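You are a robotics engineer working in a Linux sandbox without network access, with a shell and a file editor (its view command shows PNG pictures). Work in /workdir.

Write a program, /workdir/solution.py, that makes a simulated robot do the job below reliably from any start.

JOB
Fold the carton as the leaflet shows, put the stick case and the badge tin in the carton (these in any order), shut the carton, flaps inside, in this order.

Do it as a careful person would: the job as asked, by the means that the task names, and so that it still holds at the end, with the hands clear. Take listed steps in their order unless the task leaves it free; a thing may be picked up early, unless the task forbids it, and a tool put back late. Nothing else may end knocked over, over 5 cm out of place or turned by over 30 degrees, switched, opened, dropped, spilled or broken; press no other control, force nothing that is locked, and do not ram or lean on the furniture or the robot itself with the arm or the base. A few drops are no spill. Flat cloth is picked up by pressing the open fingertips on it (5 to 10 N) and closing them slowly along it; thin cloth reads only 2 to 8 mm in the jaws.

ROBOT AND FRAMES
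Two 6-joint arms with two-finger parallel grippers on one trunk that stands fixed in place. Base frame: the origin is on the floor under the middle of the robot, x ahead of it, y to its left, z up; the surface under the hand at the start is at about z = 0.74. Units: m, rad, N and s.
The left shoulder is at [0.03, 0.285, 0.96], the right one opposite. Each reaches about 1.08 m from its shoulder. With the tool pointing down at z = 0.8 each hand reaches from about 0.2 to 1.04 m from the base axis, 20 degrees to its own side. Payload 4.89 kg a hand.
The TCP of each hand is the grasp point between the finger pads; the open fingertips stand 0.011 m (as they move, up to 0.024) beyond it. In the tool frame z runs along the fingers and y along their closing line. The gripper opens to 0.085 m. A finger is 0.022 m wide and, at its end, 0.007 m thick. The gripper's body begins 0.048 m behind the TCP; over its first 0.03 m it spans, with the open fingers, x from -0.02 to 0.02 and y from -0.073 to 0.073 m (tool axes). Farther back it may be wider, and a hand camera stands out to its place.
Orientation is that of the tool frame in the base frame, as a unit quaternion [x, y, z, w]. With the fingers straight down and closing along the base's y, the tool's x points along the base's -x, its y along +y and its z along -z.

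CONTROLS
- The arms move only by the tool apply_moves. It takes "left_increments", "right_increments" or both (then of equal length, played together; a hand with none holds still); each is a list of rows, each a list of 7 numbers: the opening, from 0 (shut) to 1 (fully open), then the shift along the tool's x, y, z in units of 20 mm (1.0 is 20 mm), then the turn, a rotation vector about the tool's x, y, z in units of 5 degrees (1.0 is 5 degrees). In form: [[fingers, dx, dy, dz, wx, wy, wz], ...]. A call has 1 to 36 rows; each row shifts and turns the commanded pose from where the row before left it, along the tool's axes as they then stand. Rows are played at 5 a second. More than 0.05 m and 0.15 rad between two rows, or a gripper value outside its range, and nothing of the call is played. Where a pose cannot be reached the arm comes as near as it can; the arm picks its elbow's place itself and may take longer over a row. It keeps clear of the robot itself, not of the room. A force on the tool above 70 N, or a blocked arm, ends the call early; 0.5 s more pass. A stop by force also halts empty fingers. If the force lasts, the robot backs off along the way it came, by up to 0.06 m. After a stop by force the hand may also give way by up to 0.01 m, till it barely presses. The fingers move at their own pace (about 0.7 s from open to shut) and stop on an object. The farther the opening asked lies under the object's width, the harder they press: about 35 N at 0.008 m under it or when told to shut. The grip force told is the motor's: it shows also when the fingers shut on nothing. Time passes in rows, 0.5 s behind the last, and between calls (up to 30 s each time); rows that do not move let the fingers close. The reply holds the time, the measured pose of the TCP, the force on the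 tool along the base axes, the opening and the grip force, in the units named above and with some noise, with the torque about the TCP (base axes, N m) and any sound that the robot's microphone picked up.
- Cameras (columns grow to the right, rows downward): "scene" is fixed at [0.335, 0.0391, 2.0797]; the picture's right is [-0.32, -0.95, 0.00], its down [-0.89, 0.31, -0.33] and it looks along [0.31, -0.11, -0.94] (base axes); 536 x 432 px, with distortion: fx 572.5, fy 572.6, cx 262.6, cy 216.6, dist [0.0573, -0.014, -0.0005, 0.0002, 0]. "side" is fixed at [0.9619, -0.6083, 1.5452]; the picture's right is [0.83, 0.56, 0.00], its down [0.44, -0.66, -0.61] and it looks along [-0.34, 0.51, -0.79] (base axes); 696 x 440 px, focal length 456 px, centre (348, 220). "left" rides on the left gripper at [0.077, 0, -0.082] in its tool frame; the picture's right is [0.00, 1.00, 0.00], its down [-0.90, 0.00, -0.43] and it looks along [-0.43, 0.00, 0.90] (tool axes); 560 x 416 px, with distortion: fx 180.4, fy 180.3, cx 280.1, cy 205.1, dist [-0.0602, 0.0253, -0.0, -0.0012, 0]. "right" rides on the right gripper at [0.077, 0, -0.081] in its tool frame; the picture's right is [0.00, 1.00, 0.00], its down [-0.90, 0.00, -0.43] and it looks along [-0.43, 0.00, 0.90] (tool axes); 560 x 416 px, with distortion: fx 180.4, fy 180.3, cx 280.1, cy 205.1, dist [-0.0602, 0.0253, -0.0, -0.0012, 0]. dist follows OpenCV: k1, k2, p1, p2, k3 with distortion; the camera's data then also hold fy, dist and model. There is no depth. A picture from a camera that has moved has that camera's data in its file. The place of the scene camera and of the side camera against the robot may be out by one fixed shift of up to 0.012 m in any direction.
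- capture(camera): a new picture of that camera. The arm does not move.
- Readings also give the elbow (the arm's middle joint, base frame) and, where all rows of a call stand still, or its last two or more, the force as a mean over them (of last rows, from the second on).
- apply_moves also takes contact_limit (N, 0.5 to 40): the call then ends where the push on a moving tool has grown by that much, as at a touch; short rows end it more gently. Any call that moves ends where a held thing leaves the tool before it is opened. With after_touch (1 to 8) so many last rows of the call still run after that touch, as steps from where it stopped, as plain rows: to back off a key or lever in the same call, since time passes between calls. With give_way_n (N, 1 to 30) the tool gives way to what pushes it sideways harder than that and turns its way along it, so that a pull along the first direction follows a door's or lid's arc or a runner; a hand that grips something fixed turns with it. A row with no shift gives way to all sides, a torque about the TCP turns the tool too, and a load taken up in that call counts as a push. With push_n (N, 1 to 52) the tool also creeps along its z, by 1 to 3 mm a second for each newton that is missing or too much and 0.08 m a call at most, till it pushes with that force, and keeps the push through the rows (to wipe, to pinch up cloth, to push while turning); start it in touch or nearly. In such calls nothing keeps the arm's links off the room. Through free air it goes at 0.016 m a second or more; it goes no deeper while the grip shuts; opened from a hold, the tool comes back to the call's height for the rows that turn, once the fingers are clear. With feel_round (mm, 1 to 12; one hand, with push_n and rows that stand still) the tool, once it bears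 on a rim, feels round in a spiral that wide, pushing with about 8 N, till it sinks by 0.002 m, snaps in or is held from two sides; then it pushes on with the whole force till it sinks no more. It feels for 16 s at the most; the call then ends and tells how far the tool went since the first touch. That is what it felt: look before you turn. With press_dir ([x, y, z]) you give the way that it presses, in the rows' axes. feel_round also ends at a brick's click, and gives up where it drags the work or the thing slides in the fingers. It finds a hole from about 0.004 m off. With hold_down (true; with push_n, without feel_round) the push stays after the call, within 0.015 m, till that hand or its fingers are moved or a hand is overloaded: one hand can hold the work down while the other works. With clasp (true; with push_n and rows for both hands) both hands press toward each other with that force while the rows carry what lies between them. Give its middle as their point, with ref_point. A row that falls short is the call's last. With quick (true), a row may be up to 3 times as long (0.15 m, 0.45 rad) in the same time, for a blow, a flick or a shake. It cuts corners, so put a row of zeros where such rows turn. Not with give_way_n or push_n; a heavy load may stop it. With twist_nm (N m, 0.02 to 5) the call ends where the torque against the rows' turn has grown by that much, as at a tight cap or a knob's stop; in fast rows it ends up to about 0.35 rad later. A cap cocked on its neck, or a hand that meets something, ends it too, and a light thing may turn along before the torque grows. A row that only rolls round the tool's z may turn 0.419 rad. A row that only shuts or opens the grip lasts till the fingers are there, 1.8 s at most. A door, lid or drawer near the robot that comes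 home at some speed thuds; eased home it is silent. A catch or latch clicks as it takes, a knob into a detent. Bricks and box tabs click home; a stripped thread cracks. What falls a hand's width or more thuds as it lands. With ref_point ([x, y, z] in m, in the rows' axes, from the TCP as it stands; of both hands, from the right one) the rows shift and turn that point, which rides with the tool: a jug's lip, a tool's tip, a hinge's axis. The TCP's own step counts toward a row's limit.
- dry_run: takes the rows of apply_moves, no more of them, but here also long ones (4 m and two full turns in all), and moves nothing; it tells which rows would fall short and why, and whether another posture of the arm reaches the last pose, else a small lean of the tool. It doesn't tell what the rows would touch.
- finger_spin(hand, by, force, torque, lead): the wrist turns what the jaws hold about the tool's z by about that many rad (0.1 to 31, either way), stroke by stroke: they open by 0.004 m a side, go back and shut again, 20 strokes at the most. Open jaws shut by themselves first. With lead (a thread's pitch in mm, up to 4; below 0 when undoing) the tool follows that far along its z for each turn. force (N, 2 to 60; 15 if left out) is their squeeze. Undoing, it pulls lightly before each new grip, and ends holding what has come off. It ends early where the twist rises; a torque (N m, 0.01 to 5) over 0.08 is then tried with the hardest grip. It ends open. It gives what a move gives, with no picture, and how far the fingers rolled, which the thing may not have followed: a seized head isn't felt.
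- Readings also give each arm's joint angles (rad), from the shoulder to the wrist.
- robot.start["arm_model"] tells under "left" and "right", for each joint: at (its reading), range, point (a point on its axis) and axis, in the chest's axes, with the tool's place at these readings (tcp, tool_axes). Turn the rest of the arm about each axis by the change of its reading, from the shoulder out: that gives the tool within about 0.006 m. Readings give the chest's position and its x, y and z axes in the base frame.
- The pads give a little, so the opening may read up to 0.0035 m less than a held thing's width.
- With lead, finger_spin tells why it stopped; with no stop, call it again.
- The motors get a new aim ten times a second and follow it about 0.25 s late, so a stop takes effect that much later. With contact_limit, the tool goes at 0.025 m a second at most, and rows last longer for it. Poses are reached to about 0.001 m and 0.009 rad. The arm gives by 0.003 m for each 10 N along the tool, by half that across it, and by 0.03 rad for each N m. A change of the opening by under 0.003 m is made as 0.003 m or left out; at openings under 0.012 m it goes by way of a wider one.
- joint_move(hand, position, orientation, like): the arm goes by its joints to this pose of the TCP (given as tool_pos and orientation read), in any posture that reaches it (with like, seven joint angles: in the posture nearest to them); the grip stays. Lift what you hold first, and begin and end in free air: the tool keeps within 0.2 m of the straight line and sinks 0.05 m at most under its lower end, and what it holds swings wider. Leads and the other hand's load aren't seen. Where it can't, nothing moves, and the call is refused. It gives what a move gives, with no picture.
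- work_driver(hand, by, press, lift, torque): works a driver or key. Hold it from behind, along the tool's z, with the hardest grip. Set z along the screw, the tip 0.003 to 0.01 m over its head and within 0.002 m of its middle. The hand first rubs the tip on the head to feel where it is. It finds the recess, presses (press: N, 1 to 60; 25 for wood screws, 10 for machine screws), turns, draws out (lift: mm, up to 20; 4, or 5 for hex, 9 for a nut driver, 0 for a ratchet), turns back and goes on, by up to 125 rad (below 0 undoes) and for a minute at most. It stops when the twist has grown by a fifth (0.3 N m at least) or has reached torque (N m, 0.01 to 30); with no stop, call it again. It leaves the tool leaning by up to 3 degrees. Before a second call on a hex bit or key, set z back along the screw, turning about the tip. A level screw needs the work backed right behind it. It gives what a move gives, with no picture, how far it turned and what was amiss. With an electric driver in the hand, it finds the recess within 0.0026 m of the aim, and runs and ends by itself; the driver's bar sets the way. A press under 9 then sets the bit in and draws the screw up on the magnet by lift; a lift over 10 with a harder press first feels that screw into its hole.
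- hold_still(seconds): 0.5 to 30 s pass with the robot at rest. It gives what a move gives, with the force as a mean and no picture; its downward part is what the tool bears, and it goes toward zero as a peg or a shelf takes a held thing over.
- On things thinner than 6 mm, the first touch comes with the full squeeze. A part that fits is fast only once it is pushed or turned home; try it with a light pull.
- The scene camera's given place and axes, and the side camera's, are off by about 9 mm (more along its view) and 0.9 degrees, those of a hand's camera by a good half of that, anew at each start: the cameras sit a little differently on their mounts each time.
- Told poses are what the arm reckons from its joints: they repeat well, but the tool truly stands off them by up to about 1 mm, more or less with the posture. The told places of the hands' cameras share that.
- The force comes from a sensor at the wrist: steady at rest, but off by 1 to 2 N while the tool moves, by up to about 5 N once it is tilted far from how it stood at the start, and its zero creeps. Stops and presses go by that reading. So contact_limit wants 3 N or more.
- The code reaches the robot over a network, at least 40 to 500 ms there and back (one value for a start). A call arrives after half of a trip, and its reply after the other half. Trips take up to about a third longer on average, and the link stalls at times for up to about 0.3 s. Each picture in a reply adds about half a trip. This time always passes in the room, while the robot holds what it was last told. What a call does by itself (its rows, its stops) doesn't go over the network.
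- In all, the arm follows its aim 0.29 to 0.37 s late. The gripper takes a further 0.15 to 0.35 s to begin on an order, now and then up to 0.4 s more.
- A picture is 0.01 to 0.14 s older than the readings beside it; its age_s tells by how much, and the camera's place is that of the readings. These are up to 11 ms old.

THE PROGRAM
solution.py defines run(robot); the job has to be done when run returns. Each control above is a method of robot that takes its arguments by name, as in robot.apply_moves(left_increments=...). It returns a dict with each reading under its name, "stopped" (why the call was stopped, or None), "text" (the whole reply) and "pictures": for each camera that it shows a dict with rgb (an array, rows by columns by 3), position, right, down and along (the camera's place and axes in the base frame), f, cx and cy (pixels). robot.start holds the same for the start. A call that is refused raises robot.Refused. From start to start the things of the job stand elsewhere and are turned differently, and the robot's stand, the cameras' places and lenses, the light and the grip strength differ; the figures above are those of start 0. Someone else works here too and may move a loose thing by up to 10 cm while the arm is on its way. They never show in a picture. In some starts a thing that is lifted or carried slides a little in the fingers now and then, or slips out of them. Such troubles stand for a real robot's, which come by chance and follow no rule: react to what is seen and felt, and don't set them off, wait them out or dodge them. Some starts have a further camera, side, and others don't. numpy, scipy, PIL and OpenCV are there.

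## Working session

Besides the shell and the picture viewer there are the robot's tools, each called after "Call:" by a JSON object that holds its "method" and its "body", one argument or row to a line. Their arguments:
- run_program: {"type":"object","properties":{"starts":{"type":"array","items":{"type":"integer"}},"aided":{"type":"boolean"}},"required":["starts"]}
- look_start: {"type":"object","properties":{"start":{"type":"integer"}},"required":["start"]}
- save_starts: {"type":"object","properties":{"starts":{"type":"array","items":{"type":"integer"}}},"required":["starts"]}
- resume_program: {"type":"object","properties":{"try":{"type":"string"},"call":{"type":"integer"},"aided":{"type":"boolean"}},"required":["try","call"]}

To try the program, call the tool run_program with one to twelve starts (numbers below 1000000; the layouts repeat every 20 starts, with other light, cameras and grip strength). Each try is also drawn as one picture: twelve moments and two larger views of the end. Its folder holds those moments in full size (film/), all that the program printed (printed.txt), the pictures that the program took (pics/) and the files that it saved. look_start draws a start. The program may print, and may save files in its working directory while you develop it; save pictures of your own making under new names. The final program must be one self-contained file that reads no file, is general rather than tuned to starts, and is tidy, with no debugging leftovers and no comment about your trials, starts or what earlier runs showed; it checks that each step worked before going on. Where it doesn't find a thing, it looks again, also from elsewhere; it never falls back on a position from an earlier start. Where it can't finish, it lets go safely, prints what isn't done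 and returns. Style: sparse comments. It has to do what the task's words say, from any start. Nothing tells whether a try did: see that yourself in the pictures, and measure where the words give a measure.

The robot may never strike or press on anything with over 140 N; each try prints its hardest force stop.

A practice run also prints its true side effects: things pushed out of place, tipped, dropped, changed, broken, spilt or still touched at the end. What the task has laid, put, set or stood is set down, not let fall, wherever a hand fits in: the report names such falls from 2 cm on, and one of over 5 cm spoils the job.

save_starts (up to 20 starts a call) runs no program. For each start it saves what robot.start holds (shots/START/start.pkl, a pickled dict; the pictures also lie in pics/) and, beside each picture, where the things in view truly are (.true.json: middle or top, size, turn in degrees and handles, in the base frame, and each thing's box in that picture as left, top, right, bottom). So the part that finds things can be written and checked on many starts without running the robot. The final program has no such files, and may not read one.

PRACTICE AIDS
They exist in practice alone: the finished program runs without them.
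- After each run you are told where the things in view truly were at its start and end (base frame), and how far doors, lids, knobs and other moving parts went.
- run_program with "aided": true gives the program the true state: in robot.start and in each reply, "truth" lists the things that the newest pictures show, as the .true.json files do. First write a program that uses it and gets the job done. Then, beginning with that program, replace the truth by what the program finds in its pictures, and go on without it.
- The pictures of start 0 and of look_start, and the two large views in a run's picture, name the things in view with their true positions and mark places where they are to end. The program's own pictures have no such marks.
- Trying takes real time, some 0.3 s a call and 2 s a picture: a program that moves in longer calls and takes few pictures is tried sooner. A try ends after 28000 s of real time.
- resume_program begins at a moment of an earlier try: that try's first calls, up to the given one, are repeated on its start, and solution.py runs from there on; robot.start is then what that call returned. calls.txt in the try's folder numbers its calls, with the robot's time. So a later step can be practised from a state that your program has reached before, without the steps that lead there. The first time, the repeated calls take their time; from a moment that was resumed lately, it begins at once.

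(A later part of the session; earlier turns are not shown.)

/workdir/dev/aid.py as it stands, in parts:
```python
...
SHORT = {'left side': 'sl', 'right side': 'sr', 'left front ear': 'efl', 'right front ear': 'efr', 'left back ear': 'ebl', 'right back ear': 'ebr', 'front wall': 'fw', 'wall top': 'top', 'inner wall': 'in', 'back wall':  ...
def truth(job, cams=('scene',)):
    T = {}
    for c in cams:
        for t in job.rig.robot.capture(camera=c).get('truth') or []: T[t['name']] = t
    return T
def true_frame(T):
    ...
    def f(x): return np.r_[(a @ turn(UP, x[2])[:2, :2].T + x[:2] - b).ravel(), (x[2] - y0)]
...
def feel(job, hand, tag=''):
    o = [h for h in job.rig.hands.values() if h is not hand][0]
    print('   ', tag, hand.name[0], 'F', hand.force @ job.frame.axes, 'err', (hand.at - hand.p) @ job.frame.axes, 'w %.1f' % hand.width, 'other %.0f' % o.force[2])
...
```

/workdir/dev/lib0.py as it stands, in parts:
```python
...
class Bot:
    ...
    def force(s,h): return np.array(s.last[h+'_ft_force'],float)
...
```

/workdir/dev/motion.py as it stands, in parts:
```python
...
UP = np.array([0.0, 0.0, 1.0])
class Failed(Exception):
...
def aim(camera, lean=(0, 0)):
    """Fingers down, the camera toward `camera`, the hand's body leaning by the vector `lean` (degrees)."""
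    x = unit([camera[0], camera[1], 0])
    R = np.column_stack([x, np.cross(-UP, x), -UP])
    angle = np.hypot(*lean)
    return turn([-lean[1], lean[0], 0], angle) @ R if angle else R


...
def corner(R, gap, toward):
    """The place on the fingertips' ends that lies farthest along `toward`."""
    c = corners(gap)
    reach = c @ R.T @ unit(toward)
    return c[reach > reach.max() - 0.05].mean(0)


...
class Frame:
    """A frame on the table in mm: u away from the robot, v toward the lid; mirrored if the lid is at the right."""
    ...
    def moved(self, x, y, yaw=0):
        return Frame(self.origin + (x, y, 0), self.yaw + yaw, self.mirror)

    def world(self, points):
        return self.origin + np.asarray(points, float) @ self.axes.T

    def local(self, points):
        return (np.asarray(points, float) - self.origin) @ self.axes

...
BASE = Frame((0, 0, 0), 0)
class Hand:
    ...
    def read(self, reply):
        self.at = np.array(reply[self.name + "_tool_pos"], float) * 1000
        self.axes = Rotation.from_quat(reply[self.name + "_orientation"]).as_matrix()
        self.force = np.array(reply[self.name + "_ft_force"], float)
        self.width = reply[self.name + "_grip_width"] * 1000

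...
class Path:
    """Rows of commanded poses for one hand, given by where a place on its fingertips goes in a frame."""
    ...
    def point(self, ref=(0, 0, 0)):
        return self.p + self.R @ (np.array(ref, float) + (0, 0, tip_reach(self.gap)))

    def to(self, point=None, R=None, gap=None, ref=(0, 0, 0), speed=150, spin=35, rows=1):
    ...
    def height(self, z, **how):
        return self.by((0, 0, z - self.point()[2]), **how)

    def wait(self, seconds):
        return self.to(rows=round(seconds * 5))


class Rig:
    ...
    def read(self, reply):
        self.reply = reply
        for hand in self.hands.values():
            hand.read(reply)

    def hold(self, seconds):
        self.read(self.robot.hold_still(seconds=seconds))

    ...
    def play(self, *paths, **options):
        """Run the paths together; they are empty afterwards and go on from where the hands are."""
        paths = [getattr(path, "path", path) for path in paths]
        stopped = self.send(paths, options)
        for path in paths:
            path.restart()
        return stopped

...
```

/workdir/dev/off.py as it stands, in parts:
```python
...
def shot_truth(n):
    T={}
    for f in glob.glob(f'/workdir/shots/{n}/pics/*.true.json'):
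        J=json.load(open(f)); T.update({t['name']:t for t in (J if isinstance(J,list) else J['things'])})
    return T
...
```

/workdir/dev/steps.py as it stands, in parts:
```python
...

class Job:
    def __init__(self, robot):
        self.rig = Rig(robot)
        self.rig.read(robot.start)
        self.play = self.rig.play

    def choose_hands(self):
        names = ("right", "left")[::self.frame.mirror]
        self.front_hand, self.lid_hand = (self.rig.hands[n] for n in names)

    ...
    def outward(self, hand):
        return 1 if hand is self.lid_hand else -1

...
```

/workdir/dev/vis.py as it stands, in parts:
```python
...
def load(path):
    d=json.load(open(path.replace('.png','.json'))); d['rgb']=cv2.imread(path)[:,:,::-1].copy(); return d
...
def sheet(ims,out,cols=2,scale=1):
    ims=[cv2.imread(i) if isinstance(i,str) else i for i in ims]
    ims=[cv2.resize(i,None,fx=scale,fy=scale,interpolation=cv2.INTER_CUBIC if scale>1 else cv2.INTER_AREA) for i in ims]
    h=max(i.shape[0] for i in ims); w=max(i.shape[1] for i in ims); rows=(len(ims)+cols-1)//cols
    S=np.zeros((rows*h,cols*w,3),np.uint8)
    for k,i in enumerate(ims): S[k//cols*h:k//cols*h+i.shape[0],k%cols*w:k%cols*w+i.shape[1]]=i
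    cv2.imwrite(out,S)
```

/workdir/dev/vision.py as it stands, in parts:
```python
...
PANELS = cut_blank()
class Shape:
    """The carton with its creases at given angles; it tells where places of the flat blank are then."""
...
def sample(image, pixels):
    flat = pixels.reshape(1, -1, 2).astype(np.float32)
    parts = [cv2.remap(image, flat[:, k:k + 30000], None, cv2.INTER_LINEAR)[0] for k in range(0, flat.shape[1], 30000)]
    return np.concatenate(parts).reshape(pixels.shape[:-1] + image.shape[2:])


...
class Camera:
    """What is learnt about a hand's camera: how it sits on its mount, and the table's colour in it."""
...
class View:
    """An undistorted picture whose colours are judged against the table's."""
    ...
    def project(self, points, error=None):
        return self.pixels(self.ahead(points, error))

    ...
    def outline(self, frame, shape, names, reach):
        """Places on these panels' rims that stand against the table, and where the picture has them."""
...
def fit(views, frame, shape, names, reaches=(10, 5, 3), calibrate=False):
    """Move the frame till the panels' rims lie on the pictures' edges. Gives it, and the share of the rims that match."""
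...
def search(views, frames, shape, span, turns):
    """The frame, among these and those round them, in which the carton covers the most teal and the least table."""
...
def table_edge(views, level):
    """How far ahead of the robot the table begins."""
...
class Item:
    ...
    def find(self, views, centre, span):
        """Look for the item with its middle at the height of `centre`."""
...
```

```bash
cd /workdir && for f in x4 x7 x8 fake off show; do echo "#### $f"; cat dev/$f.py; done
```

```text
#### x4
def run(robot):
    j=Job(robot); peek(j,'start'); j.choose_hands(); F,L=j.front_hand,j.lid_hand
    j.play(j.park(F),j.park(L))
    R=aim((-1,0))
    j.play(j.path(L).to((0,50,60),R,85).to((0,50,10)).to((0,50,-3),speed=25))
    goal=Frame((665,-40*j.frame.mirror,740),-6,j.frame.mirror)
    j.play(Path(L,goal).to((0,50,-3),R,speed=40,spin=10))
    j.frame=goal; j.unpin(L); peek(j,'dragged')
    for s,a in ((-1,153),(1,153)):
        j.pin(L,-s*12,52,gap=36,force=45,brace=(s*3,0)); feel(j,L,'pin')
        p=j.fold(F,(s*81.5,-30),(s,0),48.3,(-1,0),36,(0,-1),a,10); peek(j,'held',set=False); j.play(p.height(90)); peek(j,'side')
    j.sweep_ear(F,1,-1); peek(j,'ear'); j.sweep_ear(F,-1,-1); peek(j,'ear')
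    p=j.raise_front(); peek(j,'held',set=False); j.play(p.height(95)); peek(j,'front')
    j.roll_front(); peek(j,'end')
#### x7
def run(robot):
    j=Job(robot); peek(j,'start'); j.choose_hands(); F,L=j.front_hand,j.lid_hand
    for s in (-1,1):
        j.pin(F,-s*25,142,gap=36,lean=25,force=45,camera=1); peek(j,'')
        p=j.fold(L,(s*77,212),(s,0),36.7,(-1,0),36,(0,1),165,6); peek(j,'held',set=False); j.play(p.height(90)); j.unpin(F); peek(j,'wing')
    j.pin(F,25,0,gap=36,lean=22,force=35,camera=1)
    j.raise_back(); peek(j,'rest'); j.unpin(F); j.hold_tray(); peek(j,'held')
    j.push_back(); peek(j,'wall',set=False)
    for a in (58,45,35,28):
        j.span(a); peek(j,'',set=False)
    j.play(j.path(F).by((0,0,10),speed=20).by((0,-35,0),speed=40)); peek(j,'free',set=False)
    j.nudge(-110,85); j.span(19); peek(j,'',set=False)
    for v,z in ((-88,80),(-76,72),(-68,64),(-64,59)):
        j.nudge(v,z); peek(j,'',set=False)
    for a in (14,10):
        j.span(a); peek(j,'',set=False)
    j.nudge(-110,70)
    for a in (5,0,-4):
        j.span(a); peek(j,'',set=False)
    j.rig.hold(10); j.play(j.path(L).by((0,5,0),speed=10).by((0,0,10),speed=10).height(200)); peek(j,'released'); j.rig.hold(20); peek(j,'end')
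#### x8
def run(robot):
    j=Job(robot); peek(j,'start'); j.choose_hands(); F,L=j.front_hand,j.lid_hand
    F.p=F.p-(0,0,5.5)
    j.push_back()
    for a,g in ((30,45),(28,85)):
        j.span(a,gap=g,z=28); peek(j,'',set=False)
    j.play(j.path(F).by((0,0,10),speed=20).by((0,-35,0),speed=40)); peek(j,'free',set=False)
    j.nudge(-110,90); j.span(20,z=28); peek(j,'',set=False)
    for v,z in ((-86,85),(-74,76),(-67,68),(-63,60)):
        j.nudge(v,z); peek(j,'',set=False)
    for a in (14,10):
        j.span(a,z=28); peek(j,'',set=False)
    j.nudge(-110,70)
    for a in (5,0,-4):
        j.span(a,z=28); peek(j,'',set=False)
    j.rig.hold(10); j.play(j.path(L).by((0,5,0),speed=10).by((0,0,10),speed=10).height(200)); peek(j,'released'); j.rig.hold(20); peek(j,'end')
#### fake
import sys, pickle, glob, json, importlib.util, numpy as np
from scipy.spatial.transform import Rotation as Rot
sys.path.insert(0,'/workdir/dev'); from kin import Kin
class Fake:
    class Refused(Exception): pass
    def __init__(s,n):
        s.start=pickle.load(open(f'/workdir/shots/{n}/start.pkl','rb')); s.r=dict(s.start); s.n=n; s.first=True; s.calls=0
        s.kin={h:Kin(s.start['arm_model'][h]) for h in('left','right')}; s.q={h:s.kin[h].at for h in s.kin}
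    def apply_moves(s,**k):
        s.first=False; s.calls+=1; r=dict(s.r,stopped=None); n=0
        for h in('left','right'):
            rows=k.get(h+'_increments')
            if not rows: continue
            n=len(rows); assert n<=36
            p=np.array(r[h+'_tool_pos']); R=Rot.from_quat(r[h+'_orientation']).as_matrix(); bad=0
            for w in rows:
                assert np.linalg.norm(w[1:4])*.02<=.05 and np.radians(np.linalg.norm(w[4:])*5)<=.15,w
                p=p+R@np.array(w[1:4])*.02; R=R@Rot.from_rotvec(np.radians(np.array(w[4:])*5)).as_matrix()
                s.q[h],e=s.kin[h].ik(p,R,s.q[h]); bad=max(bad,e)
            if bad>1e-3 or s.q[h][2]<0.3 or abs(np.sin(s.q[h][4]))<.25: print('    REACH',h,round(bad*1000),p.round(3),s.q[h].round(1))
            r[h+'_tool_pos']=p; r[h+'_orientation']=Rot.from_matrix(R).as_quat(); r[h+'_grip_width']=w[0]*.085
        r['clock']+=n/5+.8; s.r=r; return r
    def hold_still(s,seconds): s.r['clock']+=seconds; return s.r
    def capture(s,camera):
        if not s.first: return {'truth':[], 'pictures':{camera:s.start['pictures'][camera]}}
        T=json.load(open(glob.glob(f'/workdir/shots/{s.n}/pics/*{camera}.true.json')[0]))
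        return {'truth':T if isinstance(T,list) else T.get('things',T),'pictures':{camera:s.start['pictures'][camera]}}
if __name__=='__main__':
    sp=importlib.util.spec_from_file_location('sol','/workdir/solution.py'); m=importlib.util.module_from_spec(sp); sp.loader.exec_module(m)
    m.feel=lambda *a,**k:None
    for n in sys.argv[1:]: f=Fake(int(n)); m.run(f); print('calls',f.calls,'t',f.r['clock'])
#### off
import sys,pickle,glob,json,time; sys.path.insert(0,'/workdir/dev')
import vis
exec(open('/workdir/dev/motion.py').read()+open('/workdir/dev/vision.py').read())
src=open('/workdir/dev/aid.py').read(); exec(src[:src.index('def peek')])
def shot_truth(n):
    T={}
    for f in glob.glob(f'/workdir/shots/{n}/pics/*.true.json'):
        J=json.load(open(f)); T.update({t['name']:t for t in (J if isinstance(J,list) else J['things'])})
    return T
def delta(f,t): return np.r_[t.local(f.origin)[:2], (f.yaw-t.yaw)*t.mirror, f.mirror*t.mirror]
#### show
import sys; sys.path.insert(0,'/workdir/dev'); from vis import *
run,cam=sys.argv[1:3]
f=sorted(glob.glob(f'/workdir/runs/{run}*/pics/*{cam}.png')); print(len(f))
ks=eval(sys.argv[3]) if len(sys.argv)>3 else range(len(f))
x0,y0,x1,y1=eval(sys.argv[4]) if len(sys.argv)>4 else (0,0,9999,9999)
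ims=[cv2.imread(f[k])[y0:y1,x0:x1] for k in ks]
cols=int(sys.argv[5]) if len(sys.argv)>5 else 4
sheet(ims,'/workdir/pics/t.png',cols=cols,scale=min(3,1500/cols/ims[0].shape[1]))
```

View /workdir/start0/pics/000_side.png

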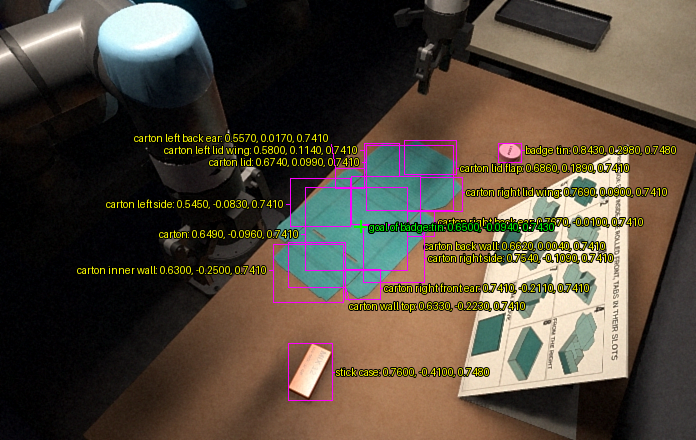

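```bash
cd /workdir && cat dev/vis.py dev/kin.py && ls runs | tail -5 && ls runs/040* && python3 - <<'E'
exec(open('dev/off.py').read())
np.set_printoptions(precision=0,suppress=True,linewidth=200)
for n in range(20):
    T=shot_truth(n); f=true_frame(T)
    s=pickle.load(open(f'shots/{n}/start.pkl','rb'))
    its=[(k,np.array(t['centre'][:2])*1000,f.local(np.array(t['centre'])*1000)[:2],round(t['yaw'])) for k,t in T.items() if k in('stick case','badge tin')]
    print(n,f.origin[:2],round(f.yaw),f.mirror,' '.join('%s %s loc%s y%d'%(k[:5],a,b,c) for k,a,b,c in sorted(its,key=lambda x:x[0])), 'side' in s['pictures'])
print([ (k,np.round(t.get('centre',[0]),2),t.get('size')) for k,t in T.items() if not k.startswith('carton')])
E
```

```text
import numpy as np, cv2, json, glob
def load(path):
    d=json.load(open(path.replace('.png','.json'))); d['rgb']=cv2.imread(path)[:,:,::-1].copy(); return d
def project(pic,P):
    d=np.asarray(P,float)-np.array(pic['position'])
    z=d@np.array(pic['along']); x=d@np.array(pic['right'])/z; y=d@np.array(pic['down'])/z
    k1,k2,p1,p2,k3=pic.get('dist',[0]*5); r=x*x+y*y; s=1+k1*r+k2*r*r+k3*r**3
    u=x*s+2*p1*x*y+p2*(r+2*x*x); v=y*s+p1*(r+2*y*y)+2*p2*x*y
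    return np.stack([pic['f']*u+pic['cx'],pic.get('fy',pic['f'])*v+pic['cy']],-1)
def rectify(pic,c,C,ur,vr,res,z=0.0025):
    U,V=np.meshgrid(np.arange(ur[0],ur[1],res),np.arange(vr[1],vr[0],-res))
    P=c+np.stack([U,V,U*0+z],-1)@C.T
    m=project(pic,P).astype(np.float32)
    return cv2.remap(pic['rgb'],m[...,0],m[...,1],cv2.INTER_CUBIC)
def sheet(ims,out,cols=2,scale=1):
    ims=[cv2.imread(i) if isinstance(i,str) else i for i in ims]
    ims=[cv2.resize(i,None,fx=scale,fy=scale,interpolation=cv2.INTER_CUBIC if scale>1 else cv2.INTER_AREA) for i in ims]
    h=max(i.shape[0] for i in ims); w=max(i.shape[1] for i in ims); rows=(len(ims)+cols-1)//cols
    S=np.zeros((rows*h,cols*w,3),np.uint8)
    for k,i in enumerate(ims): S[k//cols*h:k//cols*h+i.shape[0],k%cols*w:k%cols*w+i.shape[1]]=i
    cv2.imwrite(out,S)
import numpy as np
from scipy.spatial.transform import Rotation as Rot
class Kin:
    def __init__(s,m,chest=(0,0,0.96)):
        k=[0,1,3,4,5,6]
        s.at=np.array(m['at'])[k]; s.rng=np.array(m['range'])[k]
        s.pt=np.array(m['point'])[k]+chest; s.ax=np.array(m['axis'])[k]; s.ax/=np.linalg.norm(s.ax,axis=1)[:,None]
        s.tcp=np.array(m['tcp'])+chest; s.R=Rot.from_matrix(np.array(m['tool_axes']).T).as_matrix()
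    def fk(s,q):
        R=np.eye(3); t=np.zeros(3); P=[];A=[]
        for p,a,d in zip(s.pt,s.ax,q-s.at):
            P.append(R@p+t); A.append(R@a)
            K=np.array([[0,-a[2],a[1]],[a[2],0,-a[0]],[-a[1],a[0],0]]); Q=np.eye(3)+np.sin(d)*K+(1-np.cos(d))*K@K
            t=t+R@(p-Q@p); R=R@Q
        return R@s.tcp+t,R@s.R,np.array(P),np.array(A)
    def ik(s,p,R,q=None):
        q=(s.at if q is None else q).copy()
        for _ in range(60):
            x,X,P,A=s.fk(q); e=np.r_[p-x,0.3*Rot.from_matrix(R@X.T).as_rotvec()]
            if np.linalg.norm(e)<1e-4: break
            J=np.vstack([np.cross(A,x-P).T,0.3*A.T]); d=np.linalg.solve(J.T@J+1e-4*np.eye(6),J.T@e)
            q=np.clip(q+d*min(1,0.3/np.abs(d).max()),s.rng[:,0],s.rng[:,1])
        return q,np.linalg.norm(e)
036_start3
037_start3
038_start3
039_start3
040_start3
calls.txt
film
film.png
pics
printed.txt
solution.py
0 [649. -96.] -7 1 badge [843. 298.] loc[142. 415.] y98 stick [ 760. -410.] loc[ 149. -298.] y-81 True
1 [693.  11.] 33 1 badge [724. 427.] loc[254. 331.] y15 stick [ 911. -181.] loc[  77. -280.] y-40 True
2 [640.  12.] -19 1 badge [621. 467.] loc[-166.  424.] y-131 stick [ 607. -318.] loc[  76. -323.] y-50 True
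3 [708.  63.] 8 1 badge [768. 457.] loc[114. 382.] y-68 stick [ 636. -277.] loc[-119. -326.] y-82 True
4 [848. 176.] -15 -1 badge [798. 420.] loc[-110. -223.] y-112 stick [ 776. -277.] loc[ 47. 457.] y160 True
5 [683. -25.] 29 1 badge [792. 239.] loc[223. 178.] y54 stick [ 833. -443.] loc[ -71. -438.] y164 True
6 [663. -50.] 8 1 badge [846. 116.] loc[205. 138.] y86 stick [861. -63.] loc[194. -41.] y154 True
7 [771. -60.] -22 1 badge [768. 315.] loc[-146.  346.] y-120 stick [ 690. -434.] loc[  67. -377.] y-14 True
8 [652.  89.] 11 1 badge [712. 434.] loc[127. 326.] y116 stick [ 579. -197.] loc[-128. -266.] y174 True
9 [653.  39.] -25 -1 badge [798. 346.] loc[   1. -340.] y-104 stick [ 794. -376.] loc[304. 316.] y-135 True
10 [ 742. -120.] -6 1 badge [789. 318.] loc[ -1. 440.] y174 stick [ 760. -418.] loc[  49. -295.] y-161 True
11 [735. -37.] -7 1 badge [627. 274.] loc[-147.  294.] y-135 stick [ 765. -315.] loc[  66. -272.] y-65 True
12 [646. -72.] -17 -1 badge [548. 313.] loc[-205. -340.] y-172 stick [ 676. -483.] loc[148. 384.] y-156 True
13 [793.  29.] 13 1 badge [635. 366.] loc[-78. 364.] y-166 stick [ 861. -277.] loc[  -4. -314.] y166 True
14 [645.  21.] 18 1 badge [878. 277.] loc[300. 173.] y-55 stick [ 773. -354.] loc[   8. -396.] y49 True
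15 [618. -19.] -26 -1 badge [814. 258.] loc[  57. -335.] y-71 stick [ 638. -415.] loc[190. 348.] y58 True
16 [662. 181.] -14 -1 badge [692. 415.] loc[ -29. -234.] y-18 stick [ 777. -152.] loc[194. 295.] y92 True
17 [555.  23.] 33 1 badge [526. 486.] loc[230. 403.] y107 stick [ 642. -252.] loc[ -78. -278.] y-11 True
18 [719.  34.] -49 -1 badge [841. 300.] loc[-121. -266.] y81 stick [ 735. -339.] loc[292. 232.] y140 True
19 [ 676. -133.] 31 1 badge [751. 154.] loc[211. 208.] y-24 stick [ 592. -422.] loc[-220. -206.] y-115 True
[('stick case', array([ 1., -0.,  1.]), [0.088, 0.04, 0.017]), ('badge tin', array([1., 0., 1.]), [0.051, 0.051, 0.017])]
```

```bash
cd /workdir
cat > dev/job.py <<'E'


TABLE = 740.0
FLAT = Shape({})


class Job(Folder):
    def __init__(self, robot):
        super().__init__(robot)
        self.case, self.tin = Item("stick case", 88, 40, -24), Item("badge tin", 51, 51, 32)
        self.items = [self.case, self.tin]
        self.angles = {}
        self.cameras = {name: Camera() for name in self.rig.hands}
        for name, camera in self.cameras.items():
            View(robot.start["pictures"][name], camera)

    def snap(self, *hands):
        self.rig.hold(0.5)
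        names = [hand.name for hand in hands] or self.cameras
        return [View(self.rig.robot.capture(camera=name)["pictures"][name], self.cameras[name]) for name in names]

    def overview(self, x=540, y=230):
        paths = [Path(hand, BASE) for hand in self.rig.hands.values()]
        for path, s in zip(paths, (1, -1)):
            path.height(max(path.point()[2], TABLE + 200)).to((x, s * y, TABLE + 300), aim((-1, 0)), 85)
        self.play(*paths)
        return self.snap()

    def survey(self):
        for x, y in ((540, 230), (470, 160), (660, 330)):
            views = self.overview(x, y)
            self.edge = table_edge(views, TABLE)
            self.frame = search(views, [Frame((680, 0, TABLE), 0, m) for m in (1, -1)], FLAT, 240, 70)
            self.frame, quality = fit(views, self.frame, FLAT, PANELS)
            judge(self, 'survey q %.2f edge %s' % (quality, self.edge))  #D
            if quality > 0.4 and self.edge:
                break
        else:
            raise Failed("the blank is not to be seen")
        self.choose_hands()
        for item in self.items:
            item.find(views, (self.edge + 230, 0, TABLE + 12), 600)
            judge_item(self, item, 'survey')  #D

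    def look(self):
        self.play(*(self.watch(hand) for hand in (self.front_hand, self.lid_hand)))
        views, shape = self.snap(), Shape(self.angles)
        frame, quality = fit(views, self.frame, shape, PANELS)
        if quality < 0.5:
            frame, quality = fit(views, search(views, [self.frame], shape, 140, 40), shape, PANELS)
        self.frame = frame
        judge(self, 'look q %.2f' % quality)  #D
        return views

    def watch(self, hand):
        path = self.path(hand)
        return path.height(max(path.point()[2], 90)).to((-20, 50 + self.outward(hand) * 190, 140), aim((-1, 0)), 85)

    def drag(self, goal, press=4):
        """Slide the blank toward `goal` with the fingertips of both hands on it."""
        v = 190
        while v > 100 and self.frame.world((0, v + 25, 0))[0] < self.edge + 15:
            v -= 10
        R, gap = aim((-1, 0)), 36
        spots = {self.lid_hand: v, self.front_hand: min(v - 220, -40)}
        self.play(*(self.path(hand).to((0, v, 50), R, gap).to((0, v, 8)).to((0, v, 3 - press / 2.2), speed=20) for hand, v in spots.items()))
        feel(self, self.front_hand, 'drag')  #D
        paths = [self.path(hand) for hand in spots]
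        start, shift, yaw = self.frame, goal.origin - self.frame.origin, goal.yaw - self.frame.yaw
        n = int(max(np.linalg.norm(shift) / 12, abs(yaw) / 4)) + 2
        for k in np.arange(1, n + 1) / n:
            for path in paths:
                path.frame = self.frame = start.moved(*shift[:2] * k, yaw * k)
                path.to()
        self.play(*(path.wait(0.4).height(60) for path in paths))

    def straighten(self):
        goal = Frame((min(self.edge + 170, 710), np.clip(self.frame.origin[1] * self.frame.mirror, -110, -20) * self.frame.mirror, TABLE), 0, self.frame.mirror)
        for _ in range(6):
            self.look()
            off = np.abs(goal.local(self.frame.origin))
            print('   off', goal.local(self.frame.origin), self.frame.yaw)  #D
            if off[0] < 10 and off[1] < 20 and abs(self.frame.yaw) < 4:
                return
            self.drag(goal)
        raise Failed("the blank does not slide")

    def calibrate(self):
        """Seeing the blank with the wrists turned three ways tells how the cameras sit."""
        views = []
        for toward in (1, 0, -1):
            camera = (abs(toward) - 1, toward)
            self.play(*(self.path(hand).to((0, 50 + self.outward(hand) * 160, 110), aim(camera), 85) for hand in (self.front_hand, self.lid_hand)))
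            views += self.snap()
        self.frame, quality = fit(views, self.frame, FLAT, PANELS, (10, 5, 3, 3), calibrate=True)
        judge(self, 'calibrated q %.2f' % quality)  #D
        print([c.error for c in self.cameras.values()])  #D
E
sed -i 's/^class Job:/class Folder:/' dev/steps.py
cat >> dev/aid.py <<'E'
import pickle
def delta(f, t): return np.r_[t.local(f.origin)[:2], (f.yaw - t.yaw) * t.mirror]
def seen(job):
    return job.rig.robot.seen
def judge(job, tag):
    T = seen(job)
    if 'carton' not in T: print('[%s] t=%.0f' % (tag, job.rig.reply['clock'])); return
    t = true_frame(T); last = job.__dict__.setdefault('last', {})
    new = {n: T[n]['now'] for n in ['carton ' + k for k in SHORT] if n in T and abs(T[n]['now'] - last.get(n, 0)) > 1.5}
    last.update(new)
    print('[%s] t=%.0f #%d err' % (tag, job.rig.reply['clock'], job.rig.robot.count), delta(job.frame, t), 'at', t.origin[:2].round(), round(t.yaw, 1), ' '.join('%s=%.0f' % (SHORT[n[7:]], a) for n, a in new.items()), 'MIRROR' * int(t.mirror != job.frame.mirror))
    if getattr(job, 'cheat', False): job.frame = t
def judge_item(job, item, tag):
    t = seen(job).get(item.name)
    if t and item.at is not None: print('[%s %s] score %.2f err' % (item.name, tag, item.score), item.at - np.array(t['centre']) * 1000, '%.0f' % ((item.yaw - t['yaw'] + 90) % 180 - 90) * (not item.round))
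    else: print('[%s %s] score %.2f' % (item.name, tag, item.score), item.at, t and t['centre'])
class Spy:
    """Keeps the truth of the latest pictures and saves each picture with it."""
    def __init__(self, robot):
        self.robot, self.seen, self.count, self.log, self.stale = robot, {}, 0, [], False
    def __getattr__(self, name):
        if name in ('apply_moves', 'hold_still'): self.stale = True
        return getattr(self.robot, name)
    def capture(self, camera):
        r = self.robot.capture(camera=camera)
        if self.stale: self.seen, self.stale = {}, False
        self.seen.update({t['name']: t for t in r.get('truth') or []})
        self.count += 1
        self.log.append(dict(camera=camera, picture={k: v for k, v in r['pictures'][camera].items() if k != 'rgb'}, truth=self.seen))
        pickle.dump(self.log, open('log.pkl', 'wb'))
        return r
E
cat > mk <<'E'
#!/bin/sh
cd /workdir; cat dev/motion.py dev/vision.py dev/steps.py dev/job.py dev/aid.py dev/$1 > solution.py; python3 -m py_compile solution.py
E
cat > dev/y1.py <<'E'
def run(robot):
    j=Job(Spy(robot)); j.survey(); j.straighten(); j.calibrate()
E
./mk y1.py; python3 - <<'E'
import pickle,numpy as np
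for n in range(20):
    s=pickle.load(open(f'/workdir/shots/{n}/start.pkl','rb')); print(n,np.round(s['left_tool_pos'],2),np.round(s['right_tool_pos'],2),end=' | ')
E
```

```text
0 [0.67 0.15 0.99] [ 0.67 -0.42  1.07] | 1 [0.65 0.29 1.03] [ 0.57 -0.17  1.07] | 2 [0.6  0.37 1.03] [ 0.51 -0.23  1.06] | 3 [0.65 0.39 0.99] [ 0.64 -0.25  0.99] | 4 [0.51 0.4  1.06] [ 0.66 -0.17  0.98] | 5 [0.58 0.22 1.01] [ 0.64 -0.28  1.02] | 6 [0.65 0.3  1.05] [ 0.54 -0.28  1.02] | 7 [0.66 0.28 1.04] [ 0.71 -0.38  1.04] | 8 [0.63 0.41 1.04] [ 0.55 -0.09  0.98] | 9 [0.72 0.27 1.  ] [ 0.59 -0.28  1.07] | 10 [0.55 0.12 1.01] [ 0.53 -0.29  1.08] | 11 [0.69 0.22 1.02] [ 0.59 -0.23  1.08] | 12 [0.54 0.16 1.05] [ 0.57 -0.27  1.04] | 13 [0.64 0.31 1.06] [ 0.57 -0.21  1.07] | 14 [0.66 0.33 1.02] [ 0.68 -0.33  0.98] | 15 [0.54 0.14 1.04] [ 0.61 -0.34  1.06] | 16 [0.55 0.47 0.99] [ 0.54 -0.13  1.05] | 17 [0.63 0.37 1.01] [ 0.6  -0.18  1.08] | 18 [0.57 0.31 1.01] [ 0.52 -0.2   1.03] | 19 [0.54 0.16 1.03] [ 0.52 -0.42  1.08] | 
```

Call:
{"method": "run_program", "body": {
  "starts": [3,18],
  "aided": true
}}

```text
start 3: the program ran to its end; ended at 50 s after 38 calls; force stops 0; side effects: none; picture: runs/041_start3/film.png
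truly, at the start (base frame, m): carton middle [0.708, 0.063, 0.741], turned 8.0 degrees; stick case middle [0.636, -0.277, 0.748], turned -82.0 degrees; carton inside top [0.708, 0.064, 0.743], turned 8.0 degrees; badge tin middle [0.768, 0.457, 0.748], turned -68.0 degrees; carton lid flap middle [0.668, 0.347, 0.741], turned to 0.0 degrees (shut 90.0, open 0.0); carton lid middle [0.681, 0.257, 0.741], turned to 0.0 degrees (shut 90.0, open 0.0); carton left lid wing middle [0.586, 0.247, 0.741], turned to 0.0 degrees (shut 90.0, open 0.0); carton right lid wing middle [0.775, 0.273, 0.741], turned to 0.0 degrees (shut 90.0, open 0.0); carton inner wall middle [0.729, -0.091, 0.741], turned to 0.0 degrees (shut 90.0, open 0.0); carton left front ear middle [0.618, -0.053, 0.741], turned to -0.0 degrees (shut 90.0, open 0.0); carton wall top middle [0.726, -0.064, 0.741], turned to -0.0 degrees (shut 90.0, open 0.0); carton front wall middle [0.722, -0.037, 0.741], turned to -0.0 degrees (shut 90.0, open 0.0); carton back wall middle [0.694, 0.162, 0.741], turned to -0.0 degrees (shut 90.0, open 0.0); carton left back ear middle [0.59, 0.147, 0.741], turned to 0.0 degrees (shut 90.0, open 0.0); carton right back ear middle [0.799, 0.176, 0.741], turned to 0.0 degrees (shut 90.0, open 0.0); carton right front ear middle [0.827, -0.024, 0.741], turned to -0.0 degrees (shut 90.0, open 0.0)
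truly, at the end (base frame, m): carton middle [0.685, -0.003, 0.742], turned 0.0 degrees; stick case middle [0.636, -0.277, 0.748], turned -82.0 degrees; carton inside top [0.685, -0.001, 0.743], turned 0.0 degrees; badge tin middle [0.768, 0.457, 0.748], turned -68.0 degrees; carton front wall middle [0.685, -0.104, 0.742], turned to 0.0 degrees (shut 90.0, open 0.0); carton lid middle [0.686, 0.193, 0.742], turned to -0.0 degrees (shut 90.0, open 0.0); carton wall top middle [0.685, -0.131, 0.742], turned to 0.1 degrees (shut 90.0, open 0.0); carton inner wall middle [0.685, -0.158, 0.742], turned to 0.0 degrees (shut 90.0, open 0.0); carton lid flap middle [0.686, 0.284, 0.742], turned to 0.1 degrees (shut 90.0, open 0.0); carton left lid wing middle [0.591, 0.197, 0.742], turned to 0.2 degrees (shut 90.0, open 0.0); carton right lid wing middle [0.781, 0.196, 0.742], turned to 0.2 degrees (shut 90.0, open 0.0); carton left front ear middle [0.58, -0.105, 0.742], turned to 0.1 degrees (shut 90.0, open 0.0); carton right front ear middle [0.791, -0.106, 0.742], turned to 0.0 degrees (shut 90.0, open 0.0); carton back wall middle [0.686, 0.098, 0.742], turned to -0.0 degrees (shut 90.0, open 0.0); carton left back ear middle [0.58, 0.098, 0.742], turned to 0.0 degrees (shut 90.0, open 0.0); carton left side middle [0.58, -0.002, 0.742], turned to 0.1 degrees (shut 90.0, open 0.0)
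truly, parts that move: carton lid flap turns from 90 (shut) to 0 (open) degrees: 0 at the start, 0 to 0.1 on the way, 0.1 at the end; carton lid turns from 90 (shut) to 0 (open) degrees: 0 at the start, 0 to 0 on the way, -0 at the end; carton left lid wing turns from 90 (shut) to 0 (open) degrees: 0 at the start, 0 to 0.2 on the way, 0.2 at the end; carton right lid wing turns from 90 (shut) to 0 (open) degrees: 0 at the start, 0 to 0.2 on the way, 0.2 at the end; carton inner wall turns from 90 (shut) to 0 (open) degrees: 0 at the start, 0 to 0 on the way, 0 at the end; carton left front ear turns from 90 (shut) to 0 (open) degrees: -0 at the start, -0 to 0.1 on the way, 0.1 at the end; carton wall top turns from 90 (shut) to 0 (open) degrees: -0 at the start, -0 to 0.1 on the way, 0.1 at the end; carton front wall turns from 90 (shut) to 0 (open) degrees: -0 at the start, -0 to -0 on the way, 0 at the end
[survey q 0.92 edge 510.0] t=3 #2 err [-4.6 -1.8  0.4] at [708.  63.] 8.0  
[stick case survey] score 0.83 err [ 0. -1.  4.] 0
[badge tin survey] score 0.66 err [-2. -2.  4.] 
[look q 0.74] t=10 #4 err [-2.1 -2.   0.7] at [708.  63.] 8.0  
   off [26.3 80.4  0. ] 8.715692712646218
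    drag r F [-1.9 -0.3  4.9] err [0.5 0.3 1.7] w 35.9 other 3
[look q 0.75] t=19 #6 err [-2.4 -2.2  0.7] at [694.  25.] 2.8  
   off [11.7 42.3  0. ] 3.5059661703110208
    drag r F [-1.4 -0.3  4. ] err [0.2 0.2 1.8] w 36.3 other 3
[look q 0.76] t=28 #8 err [-1.9 -4.2  0.8] at [689.   7.] 0.9  
   off [ 7.1 23.1  0. ] 1.6548389379304846
    drag r F [ 0.1 -0.2  3.6] err [0.8 0.2 1.9] w 35.9 other 4
[look q 0.76] t=36 #10 err [-1.9 -2.2  0.8] at [685.  -3.] -0.2  
   off [ 3.4 15.1  0. ] 0.5772732465814535
[calibrated q 0.96] t=49 #16 err [-0.3  0.6  0.3] at [685.  -3.] -0.2  
[array([ 5. ,  1.6, -0.9, -0.5, -0.4, -0.3]), array([ 2.1,  2.1, -6.2,  0.3, -0. , -0. ])]

start 18: the program crashed; ended at 62 s after 40 calls; force stops 0; side effects: none; picture: runs/041_start18/film.png
truly, at the start (base frame, m): carton middle [0.719, 0.034, 0.741], turned 131.0 degrees; stick case middle [0.735, -0.339, 0.748], turned 140.0 degrees; carton inside top [0.718, 0.033, 0.743], turned 131.0 degrees; badge tin middle [0.841, 0.3, 0.748], turned 81.0 degrees; carton lid flap middle [0.502, -0.154, 0.741], turned to 0.0 degrees (shut 90.0, open 0.0); carton left lid wing middle [0.631, -0.168, 0.741], turned to 0.0 degrees (shut 90.0, open 0.0); carton lid middle [0.571, -0.094, 0.741], turned to -0.0 degrees (shut 90.0, open 0.0); carton right front ear middle [0.728, 0.181, 0.741], turned to -0.0 degrees (shut 90.0, open 0.0); carton right lid wing middle [0.506, -0.024, 0.741], turned to 0.0 degrees (shut 90.0, open 0.0); carton right side middle [0.65, 0.114, 0.741], turned to 0.0 degrees (shut 90.0, open 0.0); carton back wall middle [0.643, -0.032, 0.741], turned to -0.0 degrees (shut 90.0, open 0.0); carton left back ear middle [0.712, -0.111, 0.741],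 turned to 0.0 degrees (shut 90.0, open 0.0); carton right back ear middle [0.574, 0.048, 0.741], turned to 0.0 degrees (shut 90.0, open 0.0); carton front wall middle [0.795, 0.1, 0.741], turned to -0.0 degrees (shut 90.0, open 0.0); carton wall top middle [0.816, 0.118, 0.741], turned to -0.0 degrees (shut 90.0, open 0.0); carton inner wall middle [0.836, 0.135, 0.741], turned to 0.0 degrees (shut 90.0, open 0.0)
truly, at the end (base frame, m): carton middle [0.679, 0.033, 0.742], turned 169.0 degrees; stick case middle [0.735, -0.339, 0.748], turned 140.0 degrees; carton inside top [0.678, 0.032, 0.743], turned 169.0 degrees; badge tin middle [0.841, 0.3, 0.748], turned 81.0 degrees; carton lid middle [0.639, -0.159, 0.741], turned to 0.0 degrees (shut 90.0, open 0.0); carton left lid wing middle [0.732, -0.181, 0.742], turned to 0.2 degrees (shut 90.0, open 0.0); carton front wall middle [0.699, 0.132, 0.742], turned to 0.0 degrees (shut 90.0, open 0.0); carton wall top middle [0.704, 0.159, 0.742], turned to -0.0 degrees (shut 90.0, open 0.0); carton back wall middle [0.658, -0.065, 0.742], turned to -0.0 degrees (shut 90.0, open 0.0); carton right side middle [0.575, 0.055, 0.742], turned to 0.2 degrees (shut 90.0, open 0.0); carton lid flap middle [0.621, -0.248, 0.742], turned to 0.1 degrees (shut 90.0, open 0.0); carton left back ear middle [0.762, -0.086, 0.742], turned to 0.2 degrees (shut 90.0, open 0.0); carton right front ear middle [0.596, 0.155, 0.742], turned to 0.0 degrees (shut 90.0, open 0.0); carton inner wall middle [0.709, 0.186, 0.742], turned to -0.0 degrees (shut 90.0, open 0.0); carton left side middle [0.782, 0.012, 0.742], turned to 0.2 degrees (shut 90.0, open 0.0); carton left front ear middle [0.802, 0.113, 0.742], turned to 0.0 degrees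 (shut 90.0, open 0.0)
truly, parts that move: carton lid flap turns from 90 (shut) to 0 (open) degrees: 0 at the start, 0 to 0.1 on the way, 0.1 at the end; carton left lid wing turns from 90 (shut) to 0 (open) degrees: 0 at the start, 0 to 0.2 on the way, 0.2 at the end; carton lid turns from 90 (shut) to 0 (open) degrees: -0 at the start, -0 to -0 on the way, 0 at the end; carton right front ear turns from 90 (shut) to 0 (open) degrees: -0 at the start, -0 to -0 on the way, 0 at the end; carton right lid wing turns from 90 (shut) to 0 (open) degrees: 0 at the start, 0 to 0.2 on the way, 0.2 at the end; carton right side turns from 90 (shut) to 0 (open) degrees: 0 at the start, 0 to 0.2 on the way, 0.2 at the end; carton back wall turns from 90 (shut) to 0 (open) degrees: -0 at the start, -0 to -0 on the way, -0 at the end; carton left back ear turns from 90 (shut) to 0 (open) degrees: 0 at the start, 0 to 0.2 on the way, 0.2 at the end
[survey q 0.91 edge 508.0] t=3 #2 err [-0.5  1.8 -0.1] at [719.  34.] -49.2  
[stick case survey] score 0.82 err [ 0. -1.  4.] 0
[badge tin survey] score 0.68 err [0. 0. 4.] 
[look q 0.81] t=10 #4 err [-2.1  0.8 -0.1] at [719.  34.] -49.1  
   off [39.2 -1.9  0. ] -49.03159275487684
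    drag l F [-1.8  0.6  3.7] err [0.4 0.3 2. ] w 36.4 other 2
[look q 0.85] t=20 #6 err [-1.4  2.1  0. ] at [695.  37.] -34.2  
   off [14.5 -2.7  0. ] -34.24818541987639
    drag l F [-1.4  0.2  3.7] err [0.5 0.4 1.9] w 36.4 other 3
[look q 0.85] t=29 #8 err [-1.8  1.7 -0. ] at [685.  35.] -26.1  
   off [ 5.  -1.5  0. ] -26.00606993315343
    drag l F [-0.  -0.1  4. ] err [0.2 0.4 1.9] w 36.4 other 3
[look q 0.85] t=38 #10 err [-1.6  1.8  0.1] at [681.  35.] -20.4  
   off [ 1.2 -0.5  0. ] -20.48604777311336
    drag l F [-1.6 -0.2  3. ] err [0.2 0.8 1.9] w 36.4 other 2
[look q 0.82] t=47 #12 err [-1.9  1.3  0. ] at [679.  34.] -16.6  
   off [-1.1 -0.6  0. ] -16.580425527821493
    drag l F [-1.1  0.3  3.4] err [-0.3  0.8  2. ] w 36.4 other 2
[look q 0.79] t=56 #14 err [-1.9  1.2 -0. ] at [679.  34.] -14.0  
   off [-1.4  0.   0. ] -14.016307583643606
    drag l F [-0.9 -0.1  3.3] err [-0.3  0.5  2.1] w 36.0 other 3
Traceback (most recent call last):
  File "solution.py", line 949, in run
    j=Job(Spy(robot)); j.survey(); j.straighten(); j.calibrate()
                                   ~~~~~~~~~~~~^^
  File "solution.py", line 829, in straighten
    raise Failed("the blank does not slide")
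<run_path>.Failed: the blank does not slide
```

```bash
cd /workdir && cat > dev/y2.py <<'E'
def run(robot):
    j=Job(Spy(robot)); j.survey(); F,L=j.front_hand,j.lid_hand
    j.look()
    sgn=1
    for (vf,vl,press,step,lean,gap) in ((-160,285,4,12,0,36),(-160,285,12,12,0,36),(-160,285,4,30,0,36),(-160,285,4,4,0,36),(-160,285,8,12,30,36),(-160,285,8,12,-30,36),(-160,285,25,12,0,36)):
        j.look(); t0=true_frame(seen(j)); j.frame=t0
        ps=[]
        for hand,v in ((F,vf),(L,vl)):
            s=j.outward(hand)
            R=aim((0,s),(0,s*lean)) if lean>=0 else aim((-1,0),(0,-s*lean))
            low=corner(R,gap,-UP)
            ps.append(j.path(hand).to((0,v,50),R,gap,low).to((0,v,8),ref=low).to((0,v,3-press/2.2),ref=low,speed=20))
        j.play(*ps); f=(F.force[2],L.force[2])
        shift=np.array([0,-40*sgn]); yaw=-12*sgn; n=int(60/step)+1
        for k in np.arange(1,n+1)/n:
            for p in ps:
                p.frame=j.frame=t0.moved(*shift*k,yaw*k); p.to()
        j.play(*(p.wait(0.4) for p in ps)); g=(F.force,L.force)
        j.play(*(j.path(h).height(60) for h in (F,L)))
        t1=true_frame(truth(j))
        print((vf,vl,press,step,lean),'N %.1f %.1f'%f,g,'share %.2f %.2f'%((t1.origin-t0.origin)[1]/shift[1],(t1.yaw-t0.yaw)/yaw))
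        j.frame=t1; sgn=-sgn
E
sed -i 's/^def judge(job, tag):/QUIET=False\ndef judge(job, tag):\n    if QUIET: return/' dev/aid.py; sed -i '1i QUIET=True' dev/y2.py; ./mk y2.py
```

```text
(no output)
```

Call:
{"method": "run_program", "body": {
  "starts": [3],
  "aided": true
}}

```text
start 3: the program ran to its end; ended at 97 s after 65 calls; force stops 0; side effects: none; picture: runs/042_start3/film.png
truly, at the start (base frame, m): carton middle [0.708, 0.063, 0.741], turned 8.0 degrees; stick case middle [0.636, -0.277, 0.748], turned -82.0 degrees; carton inside top [0.708, 0.064, 0.743], turned 8.0 degrees; badge tin middle [0.768, 0.457, 0.748], turned -68.0 degrees; carton lid flap middle [0.668, 0.347, 0.741], turned to 0.0 degrees (shut 90.0, open 0.0); carton lid middle [0.681, 0.257, 0.741], turned to 0.0 degrees (shut 90.0, open 0.0); carton left lid wing middle [0.586, 0.247, 0.741], turned to 0.0 degrees (shut 90.0, open 0.0); carton right lid wing middle [0.775, 0.273, 0.741], turned to 0.0 degrees (shut 90.0, open 0.0); carton inner wall middle [0.729, -0.091, 0.741], turned to 0.0 degrees (shut 90.0, open 0.0); carton left front ear middle [0.618, -0.053, 0.741], turned to -0.0 degrees (shut 90.0, open 0.0); carton wall top middle [0.726, -0.064, 0.741], turned to -0.0 degrees (shut 90.0, open 0.0); carton front wall middle [0.722, -0.037, 0.741], turned to -0.0 degrees (shut 90.0, open 0.0); carton back wall middle [0.694, 0.162, 0.741], turned to -0.0 degrees (shut 90.0, open 0.0); carton left back ear middle [0.59, 0.147, 0.741], turned to 0.0 degrees (shut 90.0, open 0.0); carton right back ear middle [0.799, 0.176, 0.741], turned to 0.0 degrees (shut 90.0, open 0.0); carton right front ear middle [0.827, -0.024, 0.741],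 turned to -0.0 degrees (shut 90.0, open 0.0)
truly, at the end (base frame, m): carton middle [0.718, 0.041, 0.742], turned 6.0 degrees; stick case middle [0.636, -0.277, 0.748], turned -82.0 degrees; carton inside top [0.718, 0.042, 0.743], turned 6.0 degrees; badge tin middle [0.768, 0.457, 0.748], turned -68.0 degrees; carton lid flap middle [0.689, 0.326, 0.742], turned to 0.0 degrees (shut 90.0, open 0.0); carton inner wall middle [0.734, -0.114, 0.741], turned to 0.1 degrees (shut 90.0, open 0.0); carton wall top middle [0.731, -0.087, 0.742], turned to -0.1 degrees (shut 90.0, open 0.0); carton front wall middle [0.728, -0.06, 0.742], turned to -0.0 degrees (shut 90.0, open 0.0); carton lid middle [0.698, 0.236, 0.741], turned to -0.0 degrees (shut 90.0, open 0.0); carton left front ear middle [0.623, -0.072, 0.742], turned to 0.1 degrees (shut 90.0, open 0.0); carton right lid wing middle [0.793, 0.249, 0.742], turned to 0.2 degrees (shut 90.0, open 0.0); carton left lid wing middle [0.603, 0.229, 0.742], turned to 0.8 degrees (shut 90.0, open 0.0); carton right front ear middle [0.833, -0.051, 0.742], turned to 0.1 degrees (shut 90.0, open 0.0); carton back wall middle [0.708, 0.141, 0.741], turned to 0.0 degrees (shut 90.0, open 0.0); carton left side middle [0.613, 0.03, 0.742], turned to 0.2 degrees (shut 90.0, open 0.0); carton right back ear middle [0.813, 0.151, 0.742], turned to 0.1 degrees (shut 90.0, open 0.0)
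truly, parts that move: carton lid flap turns from 90 (shut) to 0 (open) degrees: 0 at the start, -0.1 to 0.1 on the way, 0 at the end; carton lid turns from 90 (shut) to 0 (open) degrees: 0 at the start, 0 to 0 on the way, -0 at the end; carton left lid wing turns from 90 (shut) to 0 (open) degrees: 0 at the start, 0 to 0.8 on the way, 0.8 at the end; carton right lid wing turns from 90 (shut) to 0 (open) degrees: 0 at the start, 0 to 0.2 on the way, 0.2 at the end; carton inner wall turns from 90 (shut) to 0 (open) degrees: 0 at the start, 0 to 0.2 on the way, 0.1 at the end; carton left front ear turns from 90 (shut) to 0 (open) degrees: -0 at the start, -0 to 0.1 on the way, 0.1 at the end; carton wall top turns from 90 (shut) to 0 (open) degrees: -0 at the start, -0.1 to -0 on the way, -0.1 at the end; carton front wall turns from 90 (shut) to 0 (open) degrees: -0 at the start, -0 to -0 on the way, -0 at the end
[stick case survey] score 0.83 err [ 0. -1.  4.] 0
[badge tin survey] score 0.66 err [-2. -2.  4.] 
(-160, 285, 4, 12, 0) N 4.0 2.2 (array([1. , 1.8, 5. ]), array([-0.6,  1.9,  3. ])) share 0.65 0.44
(-160, 285, 12, 12, 0) N 9.6 11.8 (array([-2.3, -4.5, 10.4]), array([ 4.5, -2. , 10.1])) share 0.85 0.71
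(-160, 285, 4, 30, 0) N 4.6 3.5 (array([0.2, 1.6, 5.3]), array([-1.2,  0.5,  3.3])) share 0.51 0.36
(-160, 285, 4, 4, 0) N 4.8 4.1 (array([-1.3, -2.7,  6.1]), array([ 1.6, -1.8,  2.8])) share 0.81 0.64
(-160, 285, 8, 12, 30) N 10.5 9.2 (array([1.5, 2.5, 9. ]), array([-2.8,  2.4,  9. ])) share 0.82 0.73
(-160, 285, 8, 12, -30) N 6.3 5.0 (array([-1.6, -2.9,  5.9]), array([ 1. , -0.9,  4. ])) share 0.59 0.72
(-160, 285, 25, 12, 0) N 23.1 25.4 (array([ 4. ,  6.9, 20.3]), array([-8.4,  5.2, 22.2])) share 0.81 0.73
```

```bash
cd /workdir && cat >> dev/off.py <<'E'
np.set_printoptions(precision=2,suppress=True,linewidth=200)
def run_views(run):
    d=glob.glob(f'/workdir/runs/{run}')[0]; log=pickle.load(open(d+'/log.pkl','rb'))
    files=sorted(glob.glob(d+'/pics/*.png')); 
    n=int(d.split('start')[-1]); cams={c:Camera() for c in('left','right')}
    start=[f for f in files if f.split('/')[-1].startswith('000')]; files=[f for f in files if f not in start]
    for c in cams:
        s=[f for f in start if c in f.split('/')[-1]]
        View(vis.load(s[0]) if s else pickle.load(open(f'/workdir/shots/{n}/start.pkl','rb'))['pictures'][c],cams[c])
    assert len(files)==len(log),(len(files),len(log))
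    V=[]
    for f,l in zip(files,log):
        if l['camera'] in cams:
            v=View(dict(l['picture'],rgb=cv2.imread(f)[:,:,::-1]),cams[l['camera']]); v.truth=l['truth']; v.name=l['camera']; v.file=f; V.append(v)
        else: V.append(None)
    return V,cams
def rect(v,f,ur=(-150,150),vr=(-200,330),res=0.5,z=3):
    U,W=np.meshgrid(np.arange(*ur,res),np.arange(vr[1],vr[0],-res))
    return sample(v.rgb,v.project(f.world(np.stack([U,W,U*0+z],-1)))).clip(0,255).astype(np.uint8)[:,:,::-1].copy()
E
ls runs/041_start3 runs/041_start3/pics | head -60; python3 - <<'E'
exec(open('/workdir/dev/off.py').read())
V,cams=run_views('041_start3'); vs=V[10:16]; t=true_frame(vs[0].truth)
f,q=fit(vs,t,Shape({}),PANELS,(10,5,3,3),True); print(q,delta(f,t),[c.error for c in cams.values()])
ims=[]
for v,vr in ((vs[2],(70,330)),(vs[3],(-190,70))):
    im=rect(v,t,(-145,145),vr,0.35)
    for p in PANELS.values():
        pts=np.column_stack([(p.outline[:,0]+145)/.35,(vr[1]-p.outline[:,1])/.35])
        cv2.polylines(im,[np.round(pts*16).astype(np.int32)],True,(0,0,255),1,cv2.LINE_AA,4)
    ims.append(im)
vis.sheet(ims,'/workdir/pics/t.png',2)
E
```

```text
runs/041_start3:
calls.txt
film
film.png
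log.pkl
pics
printed.txt
solution.py

runs/041_start3/pics:
000_left.json
000_left.png
000_right.json
000_right.png
000_scene.json
000_scene.png
000_side.json
000_side.png
003_left.json
003_left.png
004_right.json
004_right.png
008_left.json
008_left.png
009_right.json
009_right.png
015_left.json
015_left.png
016_right.json
016_right.png
023_left.json
023_left.png
024_right.json
024_right.png
030_left.json
030_left.png
031_right.json
031_right.png
035_left.json
035_left.png
036_right.json
036_right.png
040_left.json
040_left.png
041_right.json
041_right.png
044_left.json
044_left.png
045_right.json
045_right.png
0.9585760517799353 [-0.24  0.52  0.27  1.  ] [array([ 5.  ,  1.59, -0.88, -0.54, -0.43, -0.33]), array([ 2.1 ,  2.12, -6.25,  0.34, -0.05, -0.01])]
```

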